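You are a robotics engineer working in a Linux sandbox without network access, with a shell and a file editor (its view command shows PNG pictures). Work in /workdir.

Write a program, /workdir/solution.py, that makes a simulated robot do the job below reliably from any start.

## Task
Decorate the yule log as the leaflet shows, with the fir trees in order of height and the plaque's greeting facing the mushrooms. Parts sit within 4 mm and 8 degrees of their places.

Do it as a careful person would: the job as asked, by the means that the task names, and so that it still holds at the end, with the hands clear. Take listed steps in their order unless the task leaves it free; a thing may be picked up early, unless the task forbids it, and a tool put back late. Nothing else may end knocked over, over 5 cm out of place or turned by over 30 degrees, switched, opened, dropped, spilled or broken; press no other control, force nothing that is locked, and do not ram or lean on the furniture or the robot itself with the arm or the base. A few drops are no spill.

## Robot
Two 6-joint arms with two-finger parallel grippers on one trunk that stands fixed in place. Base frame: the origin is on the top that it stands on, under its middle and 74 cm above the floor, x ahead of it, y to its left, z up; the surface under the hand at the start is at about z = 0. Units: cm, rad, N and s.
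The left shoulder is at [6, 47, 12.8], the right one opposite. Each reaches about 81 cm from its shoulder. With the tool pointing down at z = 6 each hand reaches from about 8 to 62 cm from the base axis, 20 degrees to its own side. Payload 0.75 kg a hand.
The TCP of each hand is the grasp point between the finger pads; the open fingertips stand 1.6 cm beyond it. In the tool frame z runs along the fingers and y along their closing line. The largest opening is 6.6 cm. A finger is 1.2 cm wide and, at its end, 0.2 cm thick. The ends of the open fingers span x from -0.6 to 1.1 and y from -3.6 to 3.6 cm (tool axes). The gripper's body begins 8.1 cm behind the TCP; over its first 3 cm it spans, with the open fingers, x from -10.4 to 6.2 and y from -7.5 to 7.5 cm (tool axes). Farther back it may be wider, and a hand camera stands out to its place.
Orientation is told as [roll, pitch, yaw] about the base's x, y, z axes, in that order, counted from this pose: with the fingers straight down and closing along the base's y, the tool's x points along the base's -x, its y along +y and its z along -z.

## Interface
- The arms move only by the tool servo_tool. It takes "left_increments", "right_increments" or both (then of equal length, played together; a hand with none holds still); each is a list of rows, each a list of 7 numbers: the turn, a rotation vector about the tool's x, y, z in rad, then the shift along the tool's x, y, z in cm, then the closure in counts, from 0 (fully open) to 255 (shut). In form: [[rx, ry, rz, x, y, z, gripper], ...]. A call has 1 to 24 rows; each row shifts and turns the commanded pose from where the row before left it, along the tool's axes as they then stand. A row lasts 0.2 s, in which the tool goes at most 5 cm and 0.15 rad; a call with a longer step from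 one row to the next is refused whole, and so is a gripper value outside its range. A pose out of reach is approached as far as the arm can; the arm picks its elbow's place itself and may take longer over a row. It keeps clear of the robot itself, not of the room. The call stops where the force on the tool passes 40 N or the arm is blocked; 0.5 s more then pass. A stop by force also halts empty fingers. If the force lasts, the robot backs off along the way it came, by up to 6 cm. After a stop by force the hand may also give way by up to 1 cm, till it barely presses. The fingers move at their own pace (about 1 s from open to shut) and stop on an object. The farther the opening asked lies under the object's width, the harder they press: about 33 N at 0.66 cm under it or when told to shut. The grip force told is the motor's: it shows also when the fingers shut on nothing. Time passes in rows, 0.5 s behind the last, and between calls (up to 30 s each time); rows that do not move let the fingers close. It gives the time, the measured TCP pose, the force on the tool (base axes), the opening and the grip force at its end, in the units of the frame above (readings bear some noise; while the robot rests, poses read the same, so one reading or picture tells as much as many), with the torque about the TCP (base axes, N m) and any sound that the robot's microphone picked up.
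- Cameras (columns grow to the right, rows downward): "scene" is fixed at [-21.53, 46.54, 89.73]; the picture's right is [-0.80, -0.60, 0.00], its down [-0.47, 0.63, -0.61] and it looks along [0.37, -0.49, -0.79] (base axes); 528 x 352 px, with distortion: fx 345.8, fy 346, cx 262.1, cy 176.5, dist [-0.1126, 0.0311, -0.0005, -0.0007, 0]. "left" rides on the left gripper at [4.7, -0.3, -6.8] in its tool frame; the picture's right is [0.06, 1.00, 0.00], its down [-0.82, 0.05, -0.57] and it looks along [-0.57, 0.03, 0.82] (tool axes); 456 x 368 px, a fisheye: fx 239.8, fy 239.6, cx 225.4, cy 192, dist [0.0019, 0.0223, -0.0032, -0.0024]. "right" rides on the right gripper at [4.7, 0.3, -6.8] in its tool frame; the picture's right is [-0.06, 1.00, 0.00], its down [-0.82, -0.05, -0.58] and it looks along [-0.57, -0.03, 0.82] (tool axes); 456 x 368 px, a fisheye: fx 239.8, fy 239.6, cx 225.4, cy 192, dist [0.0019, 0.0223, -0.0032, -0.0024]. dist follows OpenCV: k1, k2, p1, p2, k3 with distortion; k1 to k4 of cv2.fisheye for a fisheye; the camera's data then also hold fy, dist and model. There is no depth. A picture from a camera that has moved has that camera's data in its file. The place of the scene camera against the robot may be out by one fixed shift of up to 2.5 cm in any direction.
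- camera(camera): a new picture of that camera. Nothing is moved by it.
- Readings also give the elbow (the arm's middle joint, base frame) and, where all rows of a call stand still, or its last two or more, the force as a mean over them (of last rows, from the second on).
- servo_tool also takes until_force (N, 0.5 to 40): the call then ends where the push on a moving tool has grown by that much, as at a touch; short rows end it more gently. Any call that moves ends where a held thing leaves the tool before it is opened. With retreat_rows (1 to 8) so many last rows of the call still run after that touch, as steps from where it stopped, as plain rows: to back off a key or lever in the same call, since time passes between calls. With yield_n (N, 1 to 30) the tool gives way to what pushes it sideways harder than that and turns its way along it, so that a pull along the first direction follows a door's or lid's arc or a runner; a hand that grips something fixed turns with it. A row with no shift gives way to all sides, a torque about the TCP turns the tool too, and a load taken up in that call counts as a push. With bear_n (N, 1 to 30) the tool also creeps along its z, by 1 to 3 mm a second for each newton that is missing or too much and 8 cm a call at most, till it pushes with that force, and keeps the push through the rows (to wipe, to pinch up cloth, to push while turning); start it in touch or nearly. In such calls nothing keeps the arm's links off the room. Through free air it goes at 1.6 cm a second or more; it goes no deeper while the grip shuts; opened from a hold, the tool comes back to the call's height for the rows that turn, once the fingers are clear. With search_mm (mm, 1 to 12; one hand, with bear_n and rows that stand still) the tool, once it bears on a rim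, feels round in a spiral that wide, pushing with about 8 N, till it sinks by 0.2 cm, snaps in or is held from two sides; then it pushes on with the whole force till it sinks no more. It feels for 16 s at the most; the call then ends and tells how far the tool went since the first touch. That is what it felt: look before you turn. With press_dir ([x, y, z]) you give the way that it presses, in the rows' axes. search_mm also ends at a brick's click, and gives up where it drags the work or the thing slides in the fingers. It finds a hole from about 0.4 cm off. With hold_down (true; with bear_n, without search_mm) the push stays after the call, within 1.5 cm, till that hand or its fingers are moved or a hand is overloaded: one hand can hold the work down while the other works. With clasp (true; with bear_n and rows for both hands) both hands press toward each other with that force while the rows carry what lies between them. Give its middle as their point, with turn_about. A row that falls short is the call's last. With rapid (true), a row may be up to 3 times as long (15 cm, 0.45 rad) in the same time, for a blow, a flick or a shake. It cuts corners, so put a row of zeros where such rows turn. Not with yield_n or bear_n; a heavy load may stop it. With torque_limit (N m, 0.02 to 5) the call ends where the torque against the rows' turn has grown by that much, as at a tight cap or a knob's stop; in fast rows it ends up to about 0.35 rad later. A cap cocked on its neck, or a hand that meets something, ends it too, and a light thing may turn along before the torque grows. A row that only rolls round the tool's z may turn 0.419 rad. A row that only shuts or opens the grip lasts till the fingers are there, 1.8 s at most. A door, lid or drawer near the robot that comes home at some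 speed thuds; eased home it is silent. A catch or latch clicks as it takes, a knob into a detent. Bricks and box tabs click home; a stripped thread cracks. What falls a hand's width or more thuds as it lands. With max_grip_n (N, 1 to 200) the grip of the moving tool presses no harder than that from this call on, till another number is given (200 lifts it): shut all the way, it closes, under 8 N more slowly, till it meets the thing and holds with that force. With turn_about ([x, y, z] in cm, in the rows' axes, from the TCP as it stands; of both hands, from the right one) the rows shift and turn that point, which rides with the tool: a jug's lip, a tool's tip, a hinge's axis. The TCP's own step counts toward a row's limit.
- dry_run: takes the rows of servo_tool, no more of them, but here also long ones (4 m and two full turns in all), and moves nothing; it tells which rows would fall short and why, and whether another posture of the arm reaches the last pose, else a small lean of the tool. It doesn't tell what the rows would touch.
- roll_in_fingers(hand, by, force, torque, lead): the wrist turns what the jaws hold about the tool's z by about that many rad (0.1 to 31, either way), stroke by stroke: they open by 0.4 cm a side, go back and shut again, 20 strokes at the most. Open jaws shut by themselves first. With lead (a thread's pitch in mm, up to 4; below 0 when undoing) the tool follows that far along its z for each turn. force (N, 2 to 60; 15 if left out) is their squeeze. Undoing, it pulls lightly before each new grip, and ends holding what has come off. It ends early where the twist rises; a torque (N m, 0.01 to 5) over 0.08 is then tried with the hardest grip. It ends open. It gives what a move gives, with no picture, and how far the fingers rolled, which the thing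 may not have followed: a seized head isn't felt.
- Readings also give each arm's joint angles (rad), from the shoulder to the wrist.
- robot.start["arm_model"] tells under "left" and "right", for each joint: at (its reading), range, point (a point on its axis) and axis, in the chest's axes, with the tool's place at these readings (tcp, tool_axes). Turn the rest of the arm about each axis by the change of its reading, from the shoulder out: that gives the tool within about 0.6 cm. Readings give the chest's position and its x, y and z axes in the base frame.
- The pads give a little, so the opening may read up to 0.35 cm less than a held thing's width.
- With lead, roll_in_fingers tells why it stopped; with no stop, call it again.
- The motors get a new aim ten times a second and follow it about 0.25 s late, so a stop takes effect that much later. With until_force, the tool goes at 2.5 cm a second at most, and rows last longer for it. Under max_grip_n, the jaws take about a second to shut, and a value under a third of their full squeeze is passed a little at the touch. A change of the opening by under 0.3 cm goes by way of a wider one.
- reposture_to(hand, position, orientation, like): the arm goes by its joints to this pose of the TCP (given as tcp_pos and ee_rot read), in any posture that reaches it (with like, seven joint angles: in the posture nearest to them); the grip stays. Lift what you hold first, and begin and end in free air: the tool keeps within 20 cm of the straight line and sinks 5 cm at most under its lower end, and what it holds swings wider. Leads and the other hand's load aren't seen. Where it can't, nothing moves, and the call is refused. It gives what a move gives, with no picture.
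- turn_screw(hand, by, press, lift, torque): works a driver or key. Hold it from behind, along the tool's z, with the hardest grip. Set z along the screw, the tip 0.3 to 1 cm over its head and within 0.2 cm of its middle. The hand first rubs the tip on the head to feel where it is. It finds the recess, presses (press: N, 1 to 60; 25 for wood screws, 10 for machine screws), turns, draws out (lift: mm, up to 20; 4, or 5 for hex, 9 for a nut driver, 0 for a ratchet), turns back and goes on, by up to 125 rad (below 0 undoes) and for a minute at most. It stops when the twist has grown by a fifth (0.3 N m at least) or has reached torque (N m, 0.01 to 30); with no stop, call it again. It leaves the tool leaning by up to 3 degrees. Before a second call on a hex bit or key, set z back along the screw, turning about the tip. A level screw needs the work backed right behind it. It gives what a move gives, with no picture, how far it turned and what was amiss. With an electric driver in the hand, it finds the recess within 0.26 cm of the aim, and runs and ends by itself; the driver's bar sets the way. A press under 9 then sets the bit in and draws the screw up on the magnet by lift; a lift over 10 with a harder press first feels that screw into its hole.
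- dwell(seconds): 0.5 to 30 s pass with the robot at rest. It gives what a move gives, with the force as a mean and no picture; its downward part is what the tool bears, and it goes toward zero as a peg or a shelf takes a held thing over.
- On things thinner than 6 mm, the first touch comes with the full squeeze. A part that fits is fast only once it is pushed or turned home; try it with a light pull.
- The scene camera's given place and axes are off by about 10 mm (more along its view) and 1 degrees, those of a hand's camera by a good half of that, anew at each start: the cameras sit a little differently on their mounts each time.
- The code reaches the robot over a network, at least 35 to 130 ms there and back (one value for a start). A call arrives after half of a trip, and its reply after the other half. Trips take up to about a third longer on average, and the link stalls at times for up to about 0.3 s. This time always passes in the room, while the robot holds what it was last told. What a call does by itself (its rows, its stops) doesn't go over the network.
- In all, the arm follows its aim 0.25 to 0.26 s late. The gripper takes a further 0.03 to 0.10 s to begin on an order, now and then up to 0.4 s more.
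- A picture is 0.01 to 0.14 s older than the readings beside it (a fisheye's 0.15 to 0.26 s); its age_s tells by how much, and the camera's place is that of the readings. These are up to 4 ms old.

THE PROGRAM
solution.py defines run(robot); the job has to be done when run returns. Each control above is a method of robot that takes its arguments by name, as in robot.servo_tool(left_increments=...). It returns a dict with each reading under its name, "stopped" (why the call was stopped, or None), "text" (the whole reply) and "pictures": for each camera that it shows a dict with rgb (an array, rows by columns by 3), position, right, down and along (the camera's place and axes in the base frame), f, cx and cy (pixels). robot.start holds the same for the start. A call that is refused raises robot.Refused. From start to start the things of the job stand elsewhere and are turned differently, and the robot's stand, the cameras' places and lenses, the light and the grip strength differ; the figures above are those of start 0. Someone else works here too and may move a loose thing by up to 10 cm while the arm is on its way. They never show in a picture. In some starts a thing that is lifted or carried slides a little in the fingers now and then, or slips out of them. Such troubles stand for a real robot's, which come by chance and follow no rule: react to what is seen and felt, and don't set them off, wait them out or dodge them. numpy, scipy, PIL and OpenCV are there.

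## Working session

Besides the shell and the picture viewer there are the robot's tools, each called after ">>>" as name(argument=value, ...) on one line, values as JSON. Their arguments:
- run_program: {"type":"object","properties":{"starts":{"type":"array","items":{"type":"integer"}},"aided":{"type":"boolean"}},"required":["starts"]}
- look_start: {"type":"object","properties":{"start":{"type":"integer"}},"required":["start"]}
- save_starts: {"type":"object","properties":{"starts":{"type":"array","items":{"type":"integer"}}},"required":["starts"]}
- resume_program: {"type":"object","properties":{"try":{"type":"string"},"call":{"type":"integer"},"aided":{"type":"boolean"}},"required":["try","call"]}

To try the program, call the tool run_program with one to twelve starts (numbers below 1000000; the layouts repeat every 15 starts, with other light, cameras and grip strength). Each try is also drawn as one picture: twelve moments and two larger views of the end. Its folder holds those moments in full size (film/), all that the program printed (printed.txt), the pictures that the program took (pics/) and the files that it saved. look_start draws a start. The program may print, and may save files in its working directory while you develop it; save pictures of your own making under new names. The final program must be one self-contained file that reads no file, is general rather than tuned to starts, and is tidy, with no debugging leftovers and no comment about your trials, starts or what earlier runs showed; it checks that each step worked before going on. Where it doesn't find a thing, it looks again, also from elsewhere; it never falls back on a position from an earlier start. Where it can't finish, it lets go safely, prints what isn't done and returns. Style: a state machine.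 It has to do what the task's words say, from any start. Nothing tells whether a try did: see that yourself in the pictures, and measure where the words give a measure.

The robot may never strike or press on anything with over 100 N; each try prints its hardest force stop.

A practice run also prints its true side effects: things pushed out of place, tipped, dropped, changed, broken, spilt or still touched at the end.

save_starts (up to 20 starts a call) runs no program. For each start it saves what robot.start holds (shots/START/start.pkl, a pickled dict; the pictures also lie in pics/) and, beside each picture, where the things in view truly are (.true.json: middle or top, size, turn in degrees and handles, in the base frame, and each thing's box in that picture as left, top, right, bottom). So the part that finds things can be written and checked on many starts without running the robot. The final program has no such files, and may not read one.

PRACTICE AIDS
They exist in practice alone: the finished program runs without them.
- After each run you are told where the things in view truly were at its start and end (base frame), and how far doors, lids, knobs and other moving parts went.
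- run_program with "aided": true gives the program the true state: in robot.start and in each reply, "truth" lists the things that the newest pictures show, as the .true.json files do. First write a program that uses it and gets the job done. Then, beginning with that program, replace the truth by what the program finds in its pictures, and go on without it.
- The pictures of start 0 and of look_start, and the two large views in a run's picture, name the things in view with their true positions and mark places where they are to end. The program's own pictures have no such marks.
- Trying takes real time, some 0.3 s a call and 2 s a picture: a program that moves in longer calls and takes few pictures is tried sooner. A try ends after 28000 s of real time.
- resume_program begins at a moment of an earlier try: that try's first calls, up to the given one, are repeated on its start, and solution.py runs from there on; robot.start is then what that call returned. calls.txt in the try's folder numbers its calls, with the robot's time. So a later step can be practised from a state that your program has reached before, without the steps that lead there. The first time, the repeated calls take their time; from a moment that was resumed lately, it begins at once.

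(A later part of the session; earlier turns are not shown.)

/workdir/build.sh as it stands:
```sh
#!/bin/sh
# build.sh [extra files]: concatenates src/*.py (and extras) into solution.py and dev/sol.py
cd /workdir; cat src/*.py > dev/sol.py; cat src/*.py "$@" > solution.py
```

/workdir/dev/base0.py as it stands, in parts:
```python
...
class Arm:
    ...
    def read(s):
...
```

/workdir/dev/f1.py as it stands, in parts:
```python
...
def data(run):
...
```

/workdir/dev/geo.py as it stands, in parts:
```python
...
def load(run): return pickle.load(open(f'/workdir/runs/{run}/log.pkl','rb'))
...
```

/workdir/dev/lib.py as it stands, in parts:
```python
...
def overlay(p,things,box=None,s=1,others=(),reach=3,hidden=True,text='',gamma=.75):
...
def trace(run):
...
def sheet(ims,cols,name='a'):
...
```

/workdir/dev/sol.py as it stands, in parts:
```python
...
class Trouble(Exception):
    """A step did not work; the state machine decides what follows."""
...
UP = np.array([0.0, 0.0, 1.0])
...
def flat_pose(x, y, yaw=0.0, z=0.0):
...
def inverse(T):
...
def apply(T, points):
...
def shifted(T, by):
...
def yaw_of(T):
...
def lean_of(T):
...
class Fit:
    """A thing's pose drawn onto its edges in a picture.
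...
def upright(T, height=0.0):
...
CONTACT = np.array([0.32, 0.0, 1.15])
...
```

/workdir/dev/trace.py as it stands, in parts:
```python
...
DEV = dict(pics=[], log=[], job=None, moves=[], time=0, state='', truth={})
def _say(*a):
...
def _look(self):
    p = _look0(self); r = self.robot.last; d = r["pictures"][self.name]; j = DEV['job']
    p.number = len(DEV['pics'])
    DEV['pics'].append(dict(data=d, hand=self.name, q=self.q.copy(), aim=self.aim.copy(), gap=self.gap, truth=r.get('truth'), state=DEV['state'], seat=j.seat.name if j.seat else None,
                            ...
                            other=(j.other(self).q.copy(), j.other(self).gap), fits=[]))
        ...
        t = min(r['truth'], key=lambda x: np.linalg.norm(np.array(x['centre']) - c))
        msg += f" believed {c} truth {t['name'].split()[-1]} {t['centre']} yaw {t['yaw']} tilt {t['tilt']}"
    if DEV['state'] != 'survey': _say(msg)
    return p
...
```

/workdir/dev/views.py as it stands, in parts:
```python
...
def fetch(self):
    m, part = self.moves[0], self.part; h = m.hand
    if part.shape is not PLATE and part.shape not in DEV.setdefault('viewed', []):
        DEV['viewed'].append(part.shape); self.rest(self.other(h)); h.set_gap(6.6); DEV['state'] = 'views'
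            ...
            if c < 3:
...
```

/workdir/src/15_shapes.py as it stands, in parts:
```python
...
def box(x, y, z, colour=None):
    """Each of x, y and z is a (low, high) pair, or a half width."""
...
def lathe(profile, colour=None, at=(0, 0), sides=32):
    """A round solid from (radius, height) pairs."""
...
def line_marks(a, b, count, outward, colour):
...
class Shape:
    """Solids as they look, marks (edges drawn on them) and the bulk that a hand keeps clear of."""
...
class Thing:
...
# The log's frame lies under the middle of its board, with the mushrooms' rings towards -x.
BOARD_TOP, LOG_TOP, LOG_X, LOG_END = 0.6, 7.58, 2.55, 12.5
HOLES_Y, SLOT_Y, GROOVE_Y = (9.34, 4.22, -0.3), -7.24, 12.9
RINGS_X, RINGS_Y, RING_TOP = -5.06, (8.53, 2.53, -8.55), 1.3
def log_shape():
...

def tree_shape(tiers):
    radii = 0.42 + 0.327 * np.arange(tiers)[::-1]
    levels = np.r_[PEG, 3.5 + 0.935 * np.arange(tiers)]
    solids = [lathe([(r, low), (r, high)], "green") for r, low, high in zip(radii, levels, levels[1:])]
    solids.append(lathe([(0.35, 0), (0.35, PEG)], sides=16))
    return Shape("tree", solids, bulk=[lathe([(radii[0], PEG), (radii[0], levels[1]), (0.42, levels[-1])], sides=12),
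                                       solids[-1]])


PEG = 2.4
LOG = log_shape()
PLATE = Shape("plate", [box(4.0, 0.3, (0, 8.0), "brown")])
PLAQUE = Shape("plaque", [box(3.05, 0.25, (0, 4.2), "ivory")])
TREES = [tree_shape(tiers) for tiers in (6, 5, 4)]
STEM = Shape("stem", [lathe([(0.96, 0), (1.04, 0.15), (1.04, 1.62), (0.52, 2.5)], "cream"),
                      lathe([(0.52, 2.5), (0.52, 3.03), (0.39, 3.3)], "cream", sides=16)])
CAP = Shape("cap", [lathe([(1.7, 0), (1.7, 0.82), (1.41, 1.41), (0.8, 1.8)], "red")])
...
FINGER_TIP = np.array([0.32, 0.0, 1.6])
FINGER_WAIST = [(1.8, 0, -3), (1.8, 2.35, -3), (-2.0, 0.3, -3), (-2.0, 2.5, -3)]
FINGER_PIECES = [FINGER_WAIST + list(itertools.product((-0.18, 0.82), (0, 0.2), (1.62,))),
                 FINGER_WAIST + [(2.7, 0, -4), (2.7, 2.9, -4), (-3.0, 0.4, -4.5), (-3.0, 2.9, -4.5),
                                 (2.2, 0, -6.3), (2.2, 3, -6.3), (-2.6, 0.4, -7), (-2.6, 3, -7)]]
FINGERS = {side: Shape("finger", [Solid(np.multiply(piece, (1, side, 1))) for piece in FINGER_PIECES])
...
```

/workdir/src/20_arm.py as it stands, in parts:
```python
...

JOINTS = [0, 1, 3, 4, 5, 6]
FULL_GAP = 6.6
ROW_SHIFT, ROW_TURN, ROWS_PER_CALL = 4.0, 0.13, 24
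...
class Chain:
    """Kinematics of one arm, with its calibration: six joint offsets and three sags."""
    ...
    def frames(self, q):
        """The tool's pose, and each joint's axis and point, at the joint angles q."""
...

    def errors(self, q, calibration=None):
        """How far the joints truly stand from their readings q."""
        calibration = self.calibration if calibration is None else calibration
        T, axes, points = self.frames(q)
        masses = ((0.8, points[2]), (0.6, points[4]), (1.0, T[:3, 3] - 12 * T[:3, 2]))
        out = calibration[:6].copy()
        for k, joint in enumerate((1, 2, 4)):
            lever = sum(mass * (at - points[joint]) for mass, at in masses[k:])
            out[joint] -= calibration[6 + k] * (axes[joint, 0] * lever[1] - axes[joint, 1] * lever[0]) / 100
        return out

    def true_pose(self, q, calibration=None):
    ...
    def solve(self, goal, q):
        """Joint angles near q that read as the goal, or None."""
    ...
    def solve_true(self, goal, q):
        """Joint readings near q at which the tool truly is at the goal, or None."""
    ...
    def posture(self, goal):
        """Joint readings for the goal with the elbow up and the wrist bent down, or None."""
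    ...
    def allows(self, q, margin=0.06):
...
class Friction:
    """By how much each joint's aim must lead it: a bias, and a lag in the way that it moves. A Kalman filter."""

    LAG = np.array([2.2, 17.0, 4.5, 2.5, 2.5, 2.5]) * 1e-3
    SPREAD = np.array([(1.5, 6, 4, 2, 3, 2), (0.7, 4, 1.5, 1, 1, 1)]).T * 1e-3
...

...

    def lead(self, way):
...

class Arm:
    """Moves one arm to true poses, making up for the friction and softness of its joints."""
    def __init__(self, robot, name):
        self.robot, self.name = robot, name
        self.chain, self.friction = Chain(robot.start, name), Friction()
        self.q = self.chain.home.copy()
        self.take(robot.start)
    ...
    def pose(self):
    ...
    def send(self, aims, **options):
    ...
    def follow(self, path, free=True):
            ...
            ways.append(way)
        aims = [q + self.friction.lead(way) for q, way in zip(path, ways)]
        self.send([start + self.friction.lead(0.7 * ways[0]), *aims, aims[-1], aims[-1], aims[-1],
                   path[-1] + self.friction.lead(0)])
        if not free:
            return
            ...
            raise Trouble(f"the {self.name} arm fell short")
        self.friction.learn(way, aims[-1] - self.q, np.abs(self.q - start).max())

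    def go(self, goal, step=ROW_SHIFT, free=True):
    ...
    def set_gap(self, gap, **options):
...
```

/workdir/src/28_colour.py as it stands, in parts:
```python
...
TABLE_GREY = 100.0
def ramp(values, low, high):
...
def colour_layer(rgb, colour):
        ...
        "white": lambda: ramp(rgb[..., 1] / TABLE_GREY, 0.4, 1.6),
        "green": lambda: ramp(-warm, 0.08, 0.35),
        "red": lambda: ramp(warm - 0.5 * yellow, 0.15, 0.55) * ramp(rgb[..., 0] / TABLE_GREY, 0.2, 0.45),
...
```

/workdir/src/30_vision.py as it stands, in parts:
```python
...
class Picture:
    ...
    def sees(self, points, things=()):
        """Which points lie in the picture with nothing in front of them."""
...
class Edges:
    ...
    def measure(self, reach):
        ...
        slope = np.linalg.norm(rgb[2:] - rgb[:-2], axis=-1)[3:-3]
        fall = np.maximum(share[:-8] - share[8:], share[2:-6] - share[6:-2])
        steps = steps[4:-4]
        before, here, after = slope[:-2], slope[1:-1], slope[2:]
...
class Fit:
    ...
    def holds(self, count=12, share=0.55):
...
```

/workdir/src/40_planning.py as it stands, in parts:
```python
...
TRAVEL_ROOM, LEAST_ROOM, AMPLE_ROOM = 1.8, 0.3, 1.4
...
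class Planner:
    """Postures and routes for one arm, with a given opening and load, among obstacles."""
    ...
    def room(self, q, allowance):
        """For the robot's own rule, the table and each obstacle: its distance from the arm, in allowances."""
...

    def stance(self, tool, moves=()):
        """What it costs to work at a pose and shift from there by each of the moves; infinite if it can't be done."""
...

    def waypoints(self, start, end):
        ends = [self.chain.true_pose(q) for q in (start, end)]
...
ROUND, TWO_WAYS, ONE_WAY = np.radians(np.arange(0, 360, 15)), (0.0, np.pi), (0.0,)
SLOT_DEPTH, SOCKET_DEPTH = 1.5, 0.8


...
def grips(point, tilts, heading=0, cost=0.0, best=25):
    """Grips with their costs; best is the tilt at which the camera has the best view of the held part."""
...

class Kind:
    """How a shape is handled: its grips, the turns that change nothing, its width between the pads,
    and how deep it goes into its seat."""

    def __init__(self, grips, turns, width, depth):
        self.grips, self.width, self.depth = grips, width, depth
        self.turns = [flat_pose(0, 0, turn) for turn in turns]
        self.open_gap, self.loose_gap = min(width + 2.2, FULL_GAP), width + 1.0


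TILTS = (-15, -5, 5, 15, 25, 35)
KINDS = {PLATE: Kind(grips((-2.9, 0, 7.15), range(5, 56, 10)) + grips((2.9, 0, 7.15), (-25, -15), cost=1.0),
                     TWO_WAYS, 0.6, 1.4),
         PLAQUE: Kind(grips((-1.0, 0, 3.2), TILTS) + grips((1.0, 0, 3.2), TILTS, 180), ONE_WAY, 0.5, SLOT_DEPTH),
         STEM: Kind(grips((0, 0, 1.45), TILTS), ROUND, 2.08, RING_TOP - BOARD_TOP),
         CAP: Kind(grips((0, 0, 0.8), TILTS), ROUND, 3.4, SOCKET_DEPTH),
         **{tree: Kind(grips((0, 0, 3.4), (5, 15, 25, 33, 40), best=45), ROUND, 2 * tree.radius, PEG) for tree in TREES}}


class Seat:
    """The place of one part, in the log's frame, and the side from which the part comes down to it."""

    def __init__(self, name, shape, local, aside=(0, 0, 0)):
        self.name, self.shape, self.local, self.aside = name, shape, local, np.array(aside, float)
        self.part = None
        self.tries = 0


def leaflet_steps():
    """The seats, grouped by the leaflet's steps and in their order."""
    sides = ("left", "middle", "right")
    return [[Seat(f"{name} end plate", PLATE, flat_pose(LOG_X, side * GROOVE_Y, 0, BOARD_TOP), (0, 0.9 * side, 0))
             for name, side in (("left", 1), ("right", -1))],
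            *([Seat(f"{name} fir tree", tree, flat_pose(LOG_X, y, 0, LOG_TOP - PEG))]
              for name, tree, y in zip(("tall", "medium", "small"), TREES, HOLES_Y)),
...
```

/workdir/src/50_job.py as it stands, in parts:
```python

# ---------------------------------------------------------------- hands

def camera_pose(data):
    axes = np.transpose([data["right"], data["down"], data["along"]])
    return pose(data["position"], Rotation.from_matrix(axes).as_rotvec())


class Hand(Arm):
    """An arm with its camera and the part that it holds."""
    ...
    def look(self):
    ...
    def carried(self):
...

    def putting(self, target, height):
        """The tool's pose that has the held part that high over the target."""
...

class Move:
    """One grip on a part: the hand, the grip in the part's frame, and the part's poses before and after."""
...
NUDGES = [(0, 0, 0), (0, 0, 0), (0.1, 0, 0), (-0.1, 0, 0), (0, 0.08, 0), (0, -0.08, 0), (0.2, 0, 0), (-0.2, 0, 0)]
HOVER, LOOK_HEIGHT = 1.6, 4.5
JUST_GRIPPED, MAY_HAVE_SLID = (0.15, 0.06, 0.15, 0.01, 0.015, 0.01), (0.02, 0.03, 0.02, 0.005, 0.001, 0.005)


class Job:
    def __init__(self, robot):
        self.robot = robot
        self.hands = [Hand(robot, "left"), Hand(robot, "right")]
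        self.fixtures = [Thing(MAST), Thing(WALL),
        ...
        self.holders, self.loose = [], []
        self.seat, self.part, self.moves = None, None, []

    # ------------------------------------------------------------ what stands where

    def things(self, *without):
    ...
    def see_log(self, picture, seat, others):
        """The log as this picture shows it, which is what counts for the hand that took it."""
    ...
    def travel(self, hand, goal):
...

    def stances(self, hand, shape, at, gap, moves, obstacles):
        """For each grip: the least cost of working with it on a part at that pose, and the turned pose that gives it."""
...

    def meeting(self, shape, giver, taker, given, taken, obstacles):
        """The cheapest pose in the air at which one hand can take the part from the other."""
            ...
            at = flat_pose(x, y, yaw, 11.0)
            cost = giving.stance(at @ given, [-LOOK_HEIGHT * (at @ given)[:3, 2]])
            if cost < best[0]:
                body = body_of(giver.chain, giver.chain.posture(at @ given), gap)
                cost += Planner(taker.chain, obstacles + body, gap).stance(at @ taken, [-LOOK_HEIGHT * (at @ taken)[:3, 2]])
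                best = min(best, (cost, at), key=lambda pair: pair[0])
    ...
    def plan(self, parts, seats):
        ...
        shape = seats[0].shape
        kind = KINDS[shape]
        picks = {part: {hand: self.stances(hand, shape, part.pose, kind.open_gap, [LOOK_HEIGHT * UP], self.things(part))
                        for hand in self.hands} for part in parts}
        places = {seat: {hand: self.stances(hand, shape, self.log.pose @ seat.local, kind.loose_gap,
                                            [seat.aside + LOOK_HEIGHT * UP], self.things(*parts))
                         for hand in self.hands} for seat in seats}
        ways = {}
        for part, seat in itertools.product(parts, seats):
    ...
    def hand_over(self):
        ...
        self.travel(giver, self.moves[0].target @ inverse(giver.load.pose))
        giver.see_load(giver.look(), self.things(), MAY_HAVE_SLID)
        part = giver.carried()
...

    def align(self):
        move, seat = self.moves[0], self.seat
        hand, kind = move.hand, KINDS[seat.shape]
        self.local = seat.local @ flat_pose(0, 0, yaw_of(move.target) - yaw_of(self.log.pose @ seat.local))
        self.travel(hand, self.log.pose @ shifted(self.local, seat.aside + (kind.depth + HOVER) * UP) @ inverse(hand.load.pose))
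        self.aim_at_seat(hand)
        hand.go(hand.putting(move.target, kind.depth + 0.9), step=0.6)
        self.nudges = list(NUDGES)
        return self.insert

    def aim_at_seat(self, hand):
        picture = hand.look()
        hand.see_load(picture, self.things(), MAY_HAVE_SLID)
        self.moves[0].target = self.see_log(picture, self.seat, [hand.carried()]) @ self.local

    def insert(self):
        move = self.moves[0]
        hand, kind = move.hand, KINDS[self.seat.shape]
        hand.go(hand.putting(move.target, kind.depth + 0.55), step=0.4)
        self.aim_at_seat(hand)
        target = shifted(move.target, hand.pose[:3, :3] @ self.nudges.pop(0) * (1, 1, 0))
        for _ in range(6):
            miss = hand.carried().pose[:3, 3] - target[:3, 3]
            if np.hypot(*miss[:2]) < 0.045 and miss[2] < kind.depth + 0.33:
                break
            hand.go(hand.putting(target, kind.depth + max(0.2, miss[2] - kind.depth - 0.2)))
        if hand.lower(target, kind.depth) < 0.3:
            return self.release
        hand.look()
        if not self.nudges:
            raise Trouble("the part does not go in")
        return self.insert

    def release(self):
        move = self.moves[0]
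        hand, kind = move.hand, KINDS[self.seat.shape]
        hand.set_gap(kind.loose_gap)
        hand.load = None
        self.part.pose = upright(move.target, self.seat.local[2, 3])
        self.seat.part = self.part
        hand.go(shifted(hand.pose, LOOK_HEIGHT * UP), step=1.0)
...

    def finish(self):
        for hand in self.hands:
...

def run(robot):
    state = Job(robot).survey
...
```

```bash
cd /workdir/dev && cat > f3.py <<'E'
from f1 import *
for run in sys.argv[1:]:
    R=data('../runs/'+run);st=pickle.load(open('../runs/'+run+'/log.pkl','rb'))['start']
    for name in('left','right'):
        ch=Chain(st,name);p0=np.array(st[name+'_tcp_pos']);A=[];y=[];js=[]
        for r in R:
            if r['name']!=name or not r['free']: continue
            T,ax,pt=ch.frames(r['q']);J=np.vstack([np.cross(ax,p0-pt).T,ax.T]);Ji=np.linalg.inv(J)
            for j in range(6):
                if r['way'][j] and r['travel'][j]*r['way'][j]>2e-3:
                    e=np.eye(6)[j];t=r['tau'][j]+(.7 if j==1 else 0)
                    A.append(np.r_[Ji[j]*[100,100,100,1,1,1],e*r['way'][j],e[1],e[2],e[1]*t,e[1]*t*r['way'][j],e[4]]);y.append(1e3*r['lead'][j]);js.append(j)
        A,y,js=map(np.array,(A,y,js));x=np.linalg.solve(A.T@A+1e-2*np.eye(A.shape[1]),A.T@y);res=A@x-y
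        print(run,name,st[name+'_ee_rot'],'mm',x[:3],'mrad',x[3:6],'\n   lag',x[6:12],'b1 b2 s1 l1 b4',x[12:],'res',np.array([res[js==j].std() for j in range(6)]))
E
python f3.py 012_start7 012_start5
```

```text
012_start7 left [0.009, 0.005, -0.002] mm [ 1.7  -1.43 -6.57] mrad [13.17  7.64 -0.19] 
   lag [ 1.39 17.94  6.07  2.12  4.62  1.78] b1 b2 s1 l1 b4 [-14.61  -2.77  28.45  -3.28  -2.92] res [1.63 2.61 3.78 3.18 3.85 2.84]
012_start7 right [-0.007, 0.005, 0.002] mm [ 1.29  1.78 -9.02] mrad [-16.59  14.26   1.56] 
   lag [ 2.11 15.58  5.94  1.93  3.91  2.5 ] b1 b2 s1 l1 b4 [-20.27  -6.13  24.56 -12.98  -0.21] res [2.22 2.12 3.25 3.76 4.03 4.43]
012_start5 left [0.01, 0.009, -0.002] mm [ 0.89 -2.42 -8.84] mrad [16.79  9.32 -0.12] 
   lag [ 1.37 15.59  5.97  3.13  2.65  2.4 ] b1 b2 s1 l1 b4 [-17.75  -3.15  26.56  -6.44  -1.66] res [1.38 2.55 3.04 2.77 2.77 2.84]
012_start5 right [-0.008, 0.009, 0.002] mm [ 0.6   1.21 -6.32] mrad [-11.79  13.07   0.95] 
   lag [ 1.96 16.41  7.11  2.04  5.35  0.92] b1 b2 s1 l1 b4 [-18.38  -4.62  25.02 -13.52  -0.69] res [1.73 2.21 3.16 1.83 2.8  3.34]
```

```bash
cd /workdir/dev && cat > f4.py <<'E'
from f1 import *
DS=[]
for run in sys.argv[1:]:
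    R=data('../runs/'+run)
    for name in('left','right'): DS.append([r for r in R if r['name']==name])
def replay(j,LAG,S0,D0,D1,N,Q,sb=0,sl=0):
    err=[];small=[]
    for R in DS:
        x=np.array([0,LAG]);P=np.diag(np.square(S0))*1.
        for r in R:
            tr=np.abs(r['travel']).max();P=P+tr*np.diag([D0**2,D1**2])+np.diag([Q**2,0])
            w=r['way'][j]
            if not w or not r['free']: continue
            t=r['tau'][j]+.7;y=1e3*r['lead'][j]-sb*t-sl*t*w;h=np.array([1,w]);e=y-h@x
            if r['state']!='survey':err.append(e);small.append(tr<.1)
            g=P@h/(h@P@h+N**2);x=x+g*e;P=P-np.outer(g,h@P)
    err,small=np.array(err),np.array(small);return np.sqrt((err[small]**2).mean()),np.sqrt((err[~small]**2).mean())
for j,L in enumerate((1.8,16.5,6,2.3,4,2)):
    best=[]
    for D0,D1,N,Q in itertools.product((.5,1.5,3,5),(.01,.3,1),(1,2,3),(0,.4,1)):
        e=replay(j,L,(5,.2*L+.3),D0,D1,N,Q,*((26,-9) if j==1 else (0,0)));best.append((e[0]+.3*e[1],D0,D1,N,Q,*e))
    F=Friction
    print(j,'now',np.array(replay(j,F.LAG[j]*1e3,F.SPREAD[j]*1e3,*F.DRIFT[j]*1e3,F.NOISE[j]*1e3,0)),[np.array(b[1:]) for b in sorted(best)[:2]])
E
python f4.py 012_start7 012_start5
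```

```text
0 now [1.68 4.39] [array([1.5 , 0.01, 3.  , 0.4 , 1.62, 4.31]), array([1.5 , 0.01, 3.  , 0.  , 1.64, 4.26])]
1 now [3.32 9.03] [array([0.5 , 0.3 , 1.  , 0.  , 2.69, 3.71]), array([1.5, 1. , 3. , 0. , 2.7, 3.7])]
2 now [2.9  3.54] [array([1.5 , 0.01, 3.  , 0.  , 2.66, 3.59]), array([1.5 , 0.3 , 3.  , 0.  , 2.66, 3.58])]
3 now [2.85 8.71] [array([5.  , 0.01, 3.  , 0.  , 2.79, 8.66]), array([3.  , 0.01, 2.  , 0.  , 2.8 , 8.62])]
4 now [2.86 5.53] [array([3.  , 0.01, 3.  , 0.  , 2.64, 5.31]), array([1.5 , 0.01, 2.  , 0.  , 2.66, 5.26])]
5 now [3.88 7.39] [array([3.  , 0.3 , 3.  , 0.  , 3.71, 7.39]), array([3.  , 0.3 , 3.  , 0.4 , 3.71, 7.38])]
```

```bash
cd /workdir && python - <<'E'
import re
def sub(f,a,b):
    s=open(f).read();assert s.count(a)==1,(f,a,s.count(a));open(f,'w').write(s.replace(a,b))
f='src/20_arm.py'
sub(f,'''    def errors(self, q, calibration=None):
        """How far the joints truly stand from their readings q."""
        calibration = self.calibration if calibration is None else calibration
        T, axes, points = self.frames(q)
        masses = ((0.8, points[2]), (0.6, points[4]), (1.0, T[:3, 3] - 12 * T[:3, 2]))
        out = calibration[:6].copy()
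        for k, joint in enumerate((1, 2, 4)):
            lever = sum(mass * (at - points[joint]) for mass, at in masses[k:])
            out[joint] -= calibration[6 + k] * (axes[joint, 0] * lever[1] - axes[joint, 1] * lever[0]) / 100
        return out
''','''    def burdens(self, q):
        """The moments, in kg m, of the arm's weight about the shoulder, the elbow and the wrist."""
        T, axes, points = self.frames(q)
        masses = ((0.8, points[2]), (0.6, points[4]), (1.0, T[:3, 3] - 12 * T[:3, 2]))
        levers = np.array([sum(mass * (at - points[joint]) for mass, at in masses[k:]) for k, joint in enumerate(BENDS)])
        return (axes[BENDS, 0] * levers[:, 1] - axes[BENDS, 1] * levers[:, 0]) / 100

    def errors(self, q, calibration=None):
        """How far the joints truly stand from their readings q."""
        calibration = self.calibration if calibration is None else calibration
        out = calibration[:6].copy()
        out[BENDS] -= calibration[6:] * self.burdens(q)
        return out
''')
sub(f,'JOINTS = [0, 1, 3, 4, 5, 6]\n','JOINTS, BENDS = [0, 1, 3, 4, 5, 6], [1, 2, 4]\n')
s=open(f).read();a=s.index('    LAG = np.array');b=s.index('class Arm:')
s=s[:a]+'''    LAG = np.array([1.8, 16.5, 6.0, 2.3, 4.0, 2.0]) * 1e-3
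    SPREAD = np.array([(4, 6, 4, 4, 4, 4), (0.5, 3, 1.5, 0.7, 1, 0.7)]).T * 1e-3
    DRIFT = np.array([(1.5, 1.5, 1.5, 4, 3, 3), (0, 0.3, 0, 0, 0, 0)]).T * 1e-3
    NOISE = 2.5e-3

    def __init__(self, chain):
        self.chain = chain
        self.state = np.c_[np.zeros(6), self.LAG]
        self.doubt = np.square(self.SPREAD)[:, None] * np.eye(2)

    def aim(self, q, way):
        """The aim that brings the joints to q, each moving in its way (1 or -1), or lets them rest there (0)."""
        aim = q + self.state[:, 0] + way * self.state[:, 1]
        aim[1] += (0.026 - 0.009 * way[1]) * (self.chain.burdens(q)[0] + 0.7)
        return aim

    def learn(self, way, shortfall, travel):
        self.doubt += travel * np.square(self.DRIFT)[:, None] * np.eye(2)
        surprise = np.clip(shortfall, -self.LAG - 8e-3, self.LAG + 8e-3)
        for joint in np.flatnonzero(way):
            shows = np.array([1, way[joint]])
            gain = self.doubt[joint] @ shows / (shows @ self.doubt[joint] @ shows + self.NOISE ** 2)
            self.state[joint] += gain * surprise[joint]
            self.doubt[joint] -= np.outer(gain, shows @ self.doubt[joint])


'''+s[b:];open(f,'w').write(s)
sub(f,'''        self.chain, self.friction = Chain(robot.start, name), Friction()
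''','''        self.chain = Chain(robot.start, name)
        self.friction = Friction(self.chain)
''')
sub(f,'''        aims = [q + self.friction.lead(way) for q, way in zip(path, ways)]
        self.send([start + self.friction.lead(0.7 * ways[0]), *aims, aims[-1], aims[-1], aims[-1],
                   path[-1] + self.friction.lead(0)])
''','''        aims = [self.friction.aim(q, way) for q, way in zip(path, ways)]
        self.send([self.friction.aim(start, 0.7 * ways[0]), *aims, *3 * aims[-1:], self.friction.aim(path[-1], 0 * way)])
''')
sub(f,'self.friction.learn(way, aims[-1] - self.q, np.abs(self.q - start).max())','self.friction.learn(way, path[-1] - self.q, np.abs(self.q - start).max())')
f='src/15_shapes.py'
s=open(f).read();a=s.index('def tree_shape');b=s.index('LOG = log_shape()')
s=s[:a]+'''def tree_shape(tiers):
    radii, levels = 0.435 + 0.327 * np.arange(tiers)[::-1], PEG + 0.93 * np.arange(tiers + 1)
    solids = [lathe([(r - 0.11, low), (r - 0.03, low + 0.03), (r, low + 0.11), (r, high - 0.11), (r - 0.03, high - 0.03),
                     (r - 0.11, high)], "green") for r, low, high in zip(radii, levels, levels[1:])]
    solids.append(lathe([(0.15, 0), (0.33, 0.35), (0.33, PEG)], "peg", sides=16))
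    return Shape("tree", solids, bulk=[lathe([(radii[0], PEG), (radii[0], levels[1]), (0.44, levels[-1])], sides=12),
                                       solids[-1]])


PEG = 2.73
'''+s[b:];open(f,'w').write(s)
sub(f,'FINGER_WAIST = [(1.8, 0, -3), (1.8, 2.35, -3), (-2.0, 0.3, -3), (-2.0, 2.5, -3)]','FINGER_WAIST = [(1.8, 0.3, -3), (1.8, 2.35, -3), (-2.0, 0.4, -3), (-2.0, 2.5, -3)]')
sub(f,'''[(2.7, 0, -4), (2.7, 2.9, -4), (-3.0, 0.4, -4.5), (-3.0, 2.9, -4.5),
                                 (2.2, 0, -6.3), (2.2, 3, -6.3), (-2.6, 0.4, -7), (-2.6, 3, -7)]]''','''[(2.7, 0.5, -4), (2.7, 2.9, -4), (-3.0, 0.6, -4.5), (-3.0, 2.9, -4.5),
                                 (2.2, 0.5, -6.3), (2.2, 3, -6.3), (-2.6, 0.6, -7), (-2.6, 3, -7)]]''')
sub('src/28_colour.py','''        "green":''','''        "peg": lambda: ramp(rgb[..., 1] / TABLE_GREY, 0.35, 0.8),
        "green":''')
E
./build.sh dev/trace.py; cd dev; cat > b2.py <<'E'
from lib import *
P=trace('012_start7');ims=[]
for n in (47,48,49,51,52):
    p=P[n];t=Thing(TREES[0],p.load.pose if p.load else [t for t in p.things if t.shape is TREES[0]][0].pose)
    f=Fit(p,t,(.3,.05,.3,.006,.1,.006),(10,6,4,3,2),[o for o in p.things if o.shape is not TREES[0]],pivot=p.tool@pose(CONTACT));t.pose=f.pose
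    tr=[x for x in p.d['truth'] if 'tall' in x['name']][0];lg=p.fits[-1]
    print(n,f.matched,f.expected,f.twist[:3],np.degrees(f.twist[3:]),'lean',np.degrees(lean_of(t.pose)).round(1),'rel',apply(inverse(lg.pose),t.middle),'true',np.array(tr['centre'])-(16.5,-2.3,0),tr['tilt'],f.doubt)
    ims.append(overlay(p,[t],(140,50,300,290),2))
sheet(ims[:4],4)
E
python b2.py
```

```text
47 87 111 [ 0.29  0.   -0.11] [ 0.09 -0.05 -0.06] lean 0.2 rel [-0.26  0.04  4.01] true [  3.7 -28.9   4.8] 0 [0.02 0.01 0.02 0.   0.02 0.01]
48 94 137 [ 0.34  0.05 -0.04] [ 0.1   1.33 -0.06] lean 1.9 rel [ 2.93  9.25 12.34] true [ 3.   9.1 12.4] 0 [0.02 0.01 0.02 0.   0.01 0.01]
49 97 137 [ 0.33  0.03 -0.04] [ 0.09  1.21 -0.06] lean 1.6 rel [ 2.61  9.17 11.83] true [ 2.7  9.1 11.8] 0 [0.01 0.01 0.02 0.   0.01 0.01]
51 85 134 [ 0.39  0.02 -0.04] [ 0.05 -4.76 -0.04] lean 4.7 rel [ 2.64  8.84 12.05] true [ 2.6  8.7 12.1] 6 [0.01 0.01 0.02 0.   0.01 0.01]Traceback (most recent call last):
  File "/workdir/dev/b2.py", line 6, in <module>
    tr=[x for x in p.d['truth'] if 'tall' in x['name']][0];lg=p.fits[-1]
                                                              ~~~~~~^^^^
IndexError: list index out of range
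```

View /workdir/view/a.png

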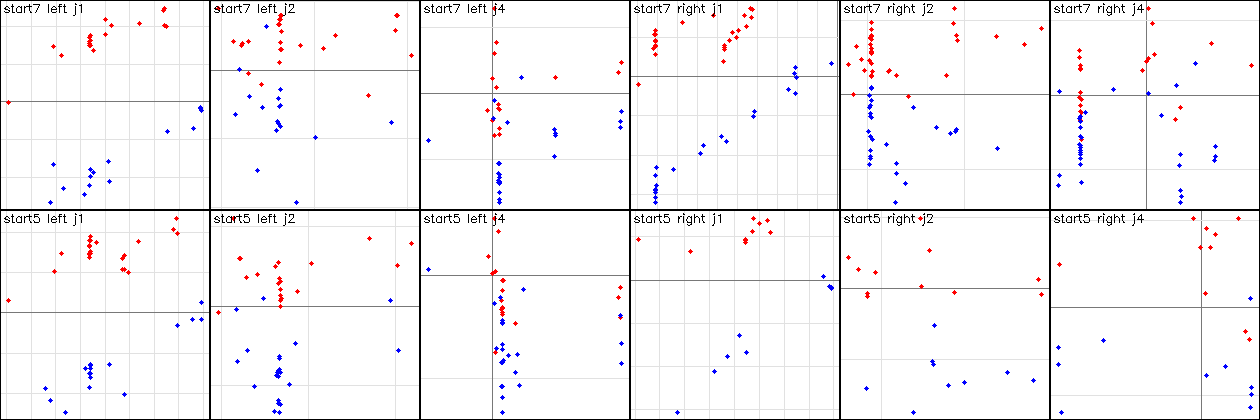

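```bash
cd /workdir/dev && sed -i 's/(47,48,49,51,52)/(47,48,49,51)/' b2.py && python b2.py >/dev/null
```

```text
(no output)
```

View /workdir/view/a.png

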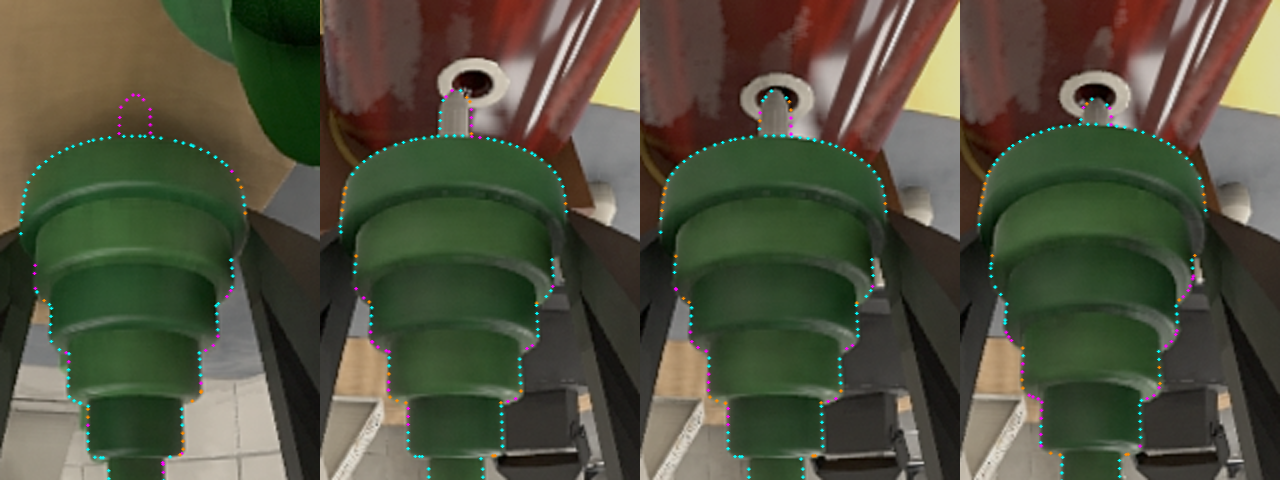

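```bash
cd /workdir && cat > dev/ed.py <<'E'
def sub(f,a,b):
    f='/workdir/'+f;s=open(f).read();assert s.count(a)==1,(f,a,s.count(a));open(f,'w').write(s.replace(a,b))
def cut(f,a,b,new):
    "replace from a up to (not including) b"
    f='/workdir/'+f;s=open(f).read();assert s.count(a)==1,(f,a,s.count(a));i=s.index(a);j=len(s) if b is None else s.index(b,i+1);open(f,'w').write(s[:i]+new+s[j:])
E
cd dev && python - <<'E'
from ed import *
f='src/15_shapes.py'
sub(f,'''PLATE = Shape("plate", [box(4.0, 0.3, (0, 8.0), "brown")])
PLAQUE = Shape("plaque", [box(3.05, 0.25, (0, 4.2), "ivory")])
''','''PLATE = flat_shape("plate", 4.0, 0.3, 8.0, "brown")
PLAQUE = flat_shape("plaque", 3.05, 0.25, 4.2, "ivory")
''')
sub(f,'''def tree_shape(tiers):''','''def flat_shape(kind, half, half_thickness, height, colour):
    """A hand sees it edge on, so its corners are marked: they tell how it lies between the fingers."""
    marks = [mark for side in (-1, 1) for z, way, layer in ((0, -1, colour), (height, 1, "any"))
             for mark in line_marks((side * half, -half_thickness / 2, z), (side * half, half_thickness / 2, z),
                                    6, (side, 0, way), layer)]
    return Shape(kind, [box(half, half_thickness, (0, height), colour)], marks)


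def tree_shape(tiers):''')
sub(f,'BOARD_TOP, LOG_TOP, LOG_X, LOG_END = 0.6, 7.58, 2.55, 12.5\n','BOARD_TOP, GROOVE_FLOOR, LOG_TOP, LOG_X, LOG_END = 0.6, 0.8, 7.58, 2.55, 12.5\n')
sub('src/28_colour.py','''        "dark":''','''        "any": lambda: 0 * light,
        "dark":''')
f='src/30_vision.py'
sub(f,'''        fall = np.maximum(share[:-8] - share[8:], share[2:-6] - share[6:-2])
''','''        fall = np.maximum(share[:-8] - share[8:], share[2:-6] - share[6:-2]) + (self.colours == "any")
''')
f='src/40_planning.py'
cut(f,'    def stance(self, tool, moves=()):','    def waypoints','''    def stance(self, tool, *more):
        """What it costs to work at a pose and go on from there to more; infinite if it can't be done."""
        q = self.chain.posture(tool)
        if q is None:
            return np.inf
        rooms, strain = [], 0.0
        for T in (tool, *more):
            q = self.chain.solve_true(T, q)
            if q is None or not self.chain.allows(q, 0.12) or q[2] < 0.45:
                return np.inf
            rooms.append(self.room(q, self.allowance))
            if rooms[-1].min() < LEAST_ROOM:
                return np.inf
            strain = max(strain, 2 * max(0.9 - q[2], 0) ** 2 + max(0.7 - q[4], 0) + 0.02 * q[5] ** 2 + 0.1 * q[3] ** 2)
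        return strain + np.square(AMPLE_ROOM - np.min(rooms, axis=0)).sum()

''')
cut(f,'class Kind:','class Seat:','''class Kind:
    """How a shape is handled: its grips, the turns that change nothing, its width between the pads,
    how deep it goes into its seat and, if it is flat, half its length."""

    def __init__(self, grips, turns, width, depth, half=0.0):
        self.grips, self.width, self.depth, self.half = grips, width, depth, half
        self.turns = [flat_pose(0, 0, turn) for turn in turns]
        self.open_gap, self.loose_gap = min(width + 2.2, FULL_GAP), width + 1.0

    def entering(self, grip, inward=0.3, lean=1.0):
        """How the part stands against its seat as it enters: a flat one leads with the corner that the camera sees."""
        if not self.half:
            return np.eye(4)
        near = np.sign(apply(grip, (4.5, 0, -7))[0])
        corner = np.array([near * self.half, 0, 0])
        return pose(corner - (near * inward, 0, 0), (0, near * lean * LEAD / self.half / 2, 0)) @ pose(-corner)


TILTS = (-15, -5, 5, 15, 25, 35)
KINDS = {PLATE: Kind(grips((-2.9, 0, 7.15), range(5, 56, 10)) + grips((2.9, 0, 7.15), (-25, -15), cost=1.0),
                     TWO_WAYS, 0.6, 1.25, 4.0),
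         PLAQUE: Kind(grips((-1.0, 0, 3.2), TILTS) + grips((1.0, 0, 3.2), TILTS, 180), ONE_WAY, 0.5, SLOT_DEPTH, 3.05),
         STEM: Kind(grips((0, 0, 1.45), TILTS), ROUND, 2.08, RING_TOP - BOARD_TOP),
         CAP: Kind(grips((0, 0, 0.8), TILTS), ROUND, 3.4, SOCKET_DEPTH),
         **{tree: Kind(grips((0, 0, 3.35), (5, 15, 25, 33, 40), best=45), ROUND, 2 * tree.radius, HOLE_DEPTH)
            for tree in TREES}}


''')
sub(f,'SLOT_DEPTH, SOCKET_DEPTH = 1.5, 0.8\n','HOLE_DEPTH, SLOT_DEPTH, SOCKET_DEPTH = 2.6, 1.5, 0.8\nLEAD = 0.95\n')
sub(f,'flat_pose(LOG_X, y, 0, LOG_TOP - PEG)','flat_pose(LOG_X, y, 0, LOG_TOP - HOLE_DEPTH)')
sub(f,'side * GROOVE_Y, 0, BOARD_TOP)','side * GROOVE_Y, 0, GROOVE_FLOOR)')
f='src/50_job.py'
cut(f,'    def putting(self','class Move:','''    def putting(self, target, height=0.0):
        """The tool's pose that has the held part that high over the target."""
        return shifted(target, height * UP) @ inverse(self.load.pose)

    def poise(self, target, height):
        """Brings the held part exactly over the target, coming down to that height as it does."""
        for _ in range(6):
            miss = self.carried().pose[:3, 3] - target[:3, 3]
            if np.hypot(*miss[:2]) < 0.05 and miss[2] < height + 0.13:
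                return
            self.go(self.putting(target, max(height, miss[2] - 0.25)))

    def lower(self, target, end):
        """Lowers the held part in small steps to that height over the target, and tells how far above it it stays."""
        start = self.carried().pose[2, 3] - target[2, 3]
        for height in np.linspace(start, end, int((start - end) / 0.4) + 2)[1:]:
            self.go(self.putting(target, height), step=0.25, free=False)
            reached = self.carried().pose[2, 3] - target[2, 3]
            if reached > height + 0.45:
                break
        return reached - end

    def see_load(self, picture, others, spread=HELD_FAST):
        """Finds anew how the held part lies between the fingers; it counts as slid only if that fits clearly better."""
        part, pivot = self.carried(), picture.tool @ pose(CONTACT)
        fit = Fit(picture, part, spread, (6, 4, 3, 2), others, pivot)
        slid_fit = Fit(picture, part, MAY_HAVE_SLID, (14, 10, 6, 4, 3, 2), others, pivot)
        if slid_fit.share > fit.share + 0.07:
            fit = slid_fit
        if fit.holds(10, 0.45):
            self.load.pose = inverse(picture.tool) @ fit.pose
        return fit


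''')
sub(f,'''# ---------------------------------------------------------------- hands

''','''# ---------------------------------------------------------------- hands

JUST_GRIPPED = (0.15, 0.06, 0.15, 0.01, 0.012, 0.01)
HELD_FAST = (0.02, 0.03, 0.02, 0.005, 0.002, 0.005)
MAY_HAVE_SLID = (0.3, 0.04, 0.3, 0.008, 0.08, 0.008)


''')
cut(f,'JUST_GRIPPED, MAY_HAVE_SLID =','\n\n\nclass Job','')
sub(f,'HOVER, LOOK_HEIGHT = 1.6, 4.5\n\n','HOVER, LOOK_HEIGHT = 1.6, 4.5\n')
cut(f,'    def stances(self','    def meeting','''    def stances(self, hand, shape, at, obstacles, seat=None):
        """For each grip: the least cost of picking a part up at a pose, or of putting it into the seat there,
        and the turned pose that gives that cost."""
        kind = KINDS[shape]
        planner = Planner(hand.chain, obstacles, kind.loose_gap if seat else kind.open_gap)

        def cost(turned, grip):
            more = [shifted(turned @ grip, LOOK_HEIGHT * UP)]
            if seat and kind.half:
                entering = turned @ kind.entering(grip) @ grip
                more += [shifted(entering, (kind.depth - 0.6) * UP), shifted(entering, seat.aside + (kind.depth + HOVER) * UP)]
            return planner.stance(turned @ grip, *more)

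        return [min(((cost(at @ turn, grip), at @ turn) for turn in kind.turns), key=lambda pair: pair[0])
                for _, grip in kind.grips]

''')
sub(f,'giving.stance(at @ given, [-LOOK_HEIGHT * (at @ given)[:3, 2]])','giving.stance(at @ given, at @ given @ DRAWN_BACK)')
sub(f,'.stance(at @ taken, [-LOOK_HEIGHT * (at @ taken)[:3, 2]])','.stance(at @ taken, at @ taken @ DRAWN_BACK)')
sub(f,'HOVER, LOOK_HEIGHT = 1.6, 4.5\n','HOVER, LOOK_HEIGHT = 1.6, 4.5\nDRAWN_BACK = pose((0, 0, -LOOK_HEIGHT))\n')
cut(f,'        kind = KINDS[shape]\n        picks =','        ways = {}','''        kind = KINDS[shape]
        picks = {part: {hand: self.stances(hand, shape, part.pose, self.things(part)) for hand in self.hands}
                 for part in parts}
        places = {seat: {hand: self.stances(hand, shape, self.log.pose @ seat.local, self.things(*parts), seat)
                         for hand in self.hands} for seat in seats}
''')
sub(f,'giver.see_load(giver.look(), self.things(), MAY_HAVE_SLID)','giver.see_load(giver.look(), self.things())')
cut(f,'    def align(self):','    def finish','''    def align(self):
        move, seat = self.moves[0], self.seat
        hand, kind = move.hand, KINDS[seat.shape]
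        self.local = seat.local @ flat_pose(0, 0, yaw_of(move.target) - yaw_of(self.log.pose @ seat.local))
        entering = kind.entering(move.grip)
        self.travel(hand, hand.putting(self.log.pose @ shifted(self.local, seat.aside) @ entering, kind.depth + HOVER))
        self.aim_at_seat(hand)
        hand.go(hand.putting(move.target @ entering, kind.depth + 1.0), step=0.6)
        self.nudges = list(NUDGES)
        return self.insert

    def aim_at_seat(self, hand):
        picture = hand.look()
        hand.see_load(picture, self.things())
        self.moves[0].target = self.see_log(picture, self.seat, [hand.carried()]) @ self.local

    def insert(self):
        move, seat = self.moves[0], self.seat
        hand, kind = move.hand, KINDS[seat.shape]
        entering = kind.entering(move.grip)
        hand.go(hand.putting(move.target @ entering, kind.depth + 0.6), step=0.4)
        self.aim_at_seat(hand)
        target = shifted(move.target, hand.pose[:3, :3] @ self.nudges.pop(0) * (1, 1, 0) - 0.07 * seat.aside)
        hand.poise(target @ entering, kind.depth + 0.25)
        sunk = kind.depth - 0.6
        if not kind.half or hand.lower(target @ entering, sunk) < 0.33:
            if kind.half:
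                for inward, lean in ((-0.1, 1.0), (-0.17, 0.4), (-0.2, 0.0)):
                    hand.go(hand.putting(target @ kind.entering(move.grip, inward, lean), sunk), step=0.2, free=False)
                target = target @ kind.entering(move.grip, -0.05, 0.0)
            if hand.lower(target, -0.25) < 0.55:
                return self.release
        hand.look()
        if not self.nudges:
            raise Trouble("the part does not go in")
        return self.insert

    def release(self):
        move = self.moves[0]
        hand, kind = move.hand, KINDS[self.seat.shape]
        hand.go(hand.pose, free=False)
        hand.set_gap(kind.loose_gap)
        hand.load = None
        self.part.pose = upright(move.target, self.seat.local[2, 3])
        self.seat.part = self.part
        hand.go(shifted(hand.pose, LOOK_HEIGHT * UP), step=1.0)
        picture = hand.look()
        log = self.see_log(picture, self.seat, [])
        Fit(picture, Thing(self.part.shape, log @ self.local), (0.2, 0.2, 0.3, 0.04, 0.04, 0.04), (10, 6, 4, 3, 2), self.things(self.part))
        return self.choose

''')
sub(f,'        self.seat, self.part, self.moves = None, None, []\n','        self.seat, self.part, self.moves = None, None, []\n        self.local, self.nudges = None, []\n')
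f='dev/trace.py'
sub(f,'''        msg += f" believed {c} truth {t['name'].split()[-1]} {t['centre']} yaw {t['yaw']} tilt {t['tilt']}"''','''        lg = [x for x in r['truth'] if x['name'] == 'yule log']
        if lg: DEV['truth']['log'] = flat_pose(*lg[0]['centre'][:2], np.radians(lg[0]['yaw'] + 90))
        msg += f" believed {c} truth {t['name'].split()[-1]} {t['centre']} yaw {t['yaw']} tilt {t['tilt']}"
        if DEV['state'] not in ('fetch', 'views', 'hand_over', 'survey') and 'log' in DEV['truth']: msg += f" onlog {apply(inverse(DEV['truth']['log']), t['centre'])}"''')
sub(f,'''def run(robot):''','''_aim = Job.aim_at_seat
def _aim2(self, hand):
    _aim(self, hand); c = hand.carried(); T = self.local @ inverse(self.moves[0].target) @ c.pose
    _say(f"    => onlog {apply(T, [0, 0, c.shape.height / 2])} lean {np.degrees(lean_of(T)):.1f}")
Job.aim_at_seat = _aim2
def run(robot):''')
E
cd .. && sed -i 's/if part.shape is not PLATE and part.shape not in/if part.shape in (PLAQUE, STEM, CAP) and part.shape not in/' dev/views.py && ./build.sh dev/trace.py dev/views.py && cat dev/p2.py
```

```text
from lib import *
def hd(T):return round(np.degrees(np.arctan2(T[0,1],-T[1,1]))+180)%360
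def tl(T):
    h=np.radians(hd(T));return round(np.degrees(np.arctan2(T[:2,2]@[np.cos(h),np.sin(h)],-T[2,2])))
class R:pass
for s in map(int,sys.argv[1:]):
    st,T=layout(s);r=R();r.start=st;j=Job(r);t0=time.time()
    j.log=[t for t in T if t.shape is LOG][0];j.leaflet=[t for t in T if t.shape is LEAFLET][0];j.holders=[t for t in T if t.shape in HOLDERS];j.loose=[t for t in T if t.shape in KINDS]
    for h in j.hands:h.q=h.chain.posture(h.viewpoint(*REST));h.follow=(lambda h:lambda p:setattr(h,'q',p[-1]) or L.append(len(p)))(h)
    print('== start',s,len(T));out=[]
    for step in j.steps:
        for _ in step:
            seats=[x for x in step if not x.part];parts=[p for p in j.loose if p.shape is seats[0].shape];L=[]
            if not parts: continue
            seat,part,moves=j.plan(parts,seats)
            if moves is None: print('  NO PLAN',seat.name,part.pose[:2,3]);seat.part=part;part.pose=j.log.pose@seat.local;j.loose.remove(part);continue
            k=KINDS[part.shape];msg=''
            try:
                for n,m in enumerate(moves):
                    h=m.hand;h.gap=k.open_gap
                    if n==0:
                        j.rest(j.other(h));j.travel(h,shifted(m.source@m.grip,LOOK_HEIGHT*UP));j.loose.remove(part);h.q=h.chain.posture(shifted(m.source@m.grip,(k.depth+1.2)*UP))
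                    else:
                        j.travel(h,m.source@m.grip@pose((0,0,-LOOK_HEIGHT)));h.q=h.chain.posture(m.source@m.grip);g=j.other(h);g.load=None;g.q=g.chain.posture(g.pose@pose((0,0,-LOOK_HEIGHT)))
                    h.load=Thing(part.shape,inverse(m.grip));h.gap=k.width
                    if n: j.rest(g)
                    j.travel(h,shifted(m.target,seat.aside+(k.depth+HOVER)*UP if m is moves[-1] else 0)@m.grip)
            except Trouble as e: msg=str(e)
            if part in j.loose:j.loose.remove(part)
            h.load=None;h.gap=k.loose_gap;h.q=h.chain.posture(shifted(m.target@m.grip,LOOK_HEIGHT*UP));seat.part=part;part.pose=m.target
            if h.q is None: msg+=' cannot rise';h.q=h.chain.posture(shifted(m.target@m.grip,2*UP))
            if len(sys.argv)<4 or msg or len(moves)>1 or moves[0].cost>3:print(' ',seat.name,' | '.join(f'{m.hand.name} c{m.cost:.1f} t{tl(m.source@m.grip)} h{hd(m.source@m.grip)}->{hd(m.target@m.grip)}' for m in moves),moves[0].target[:2,3] if len(moves)>1 else '',L,msg)
    print(round(time.time()-t0,1))
```

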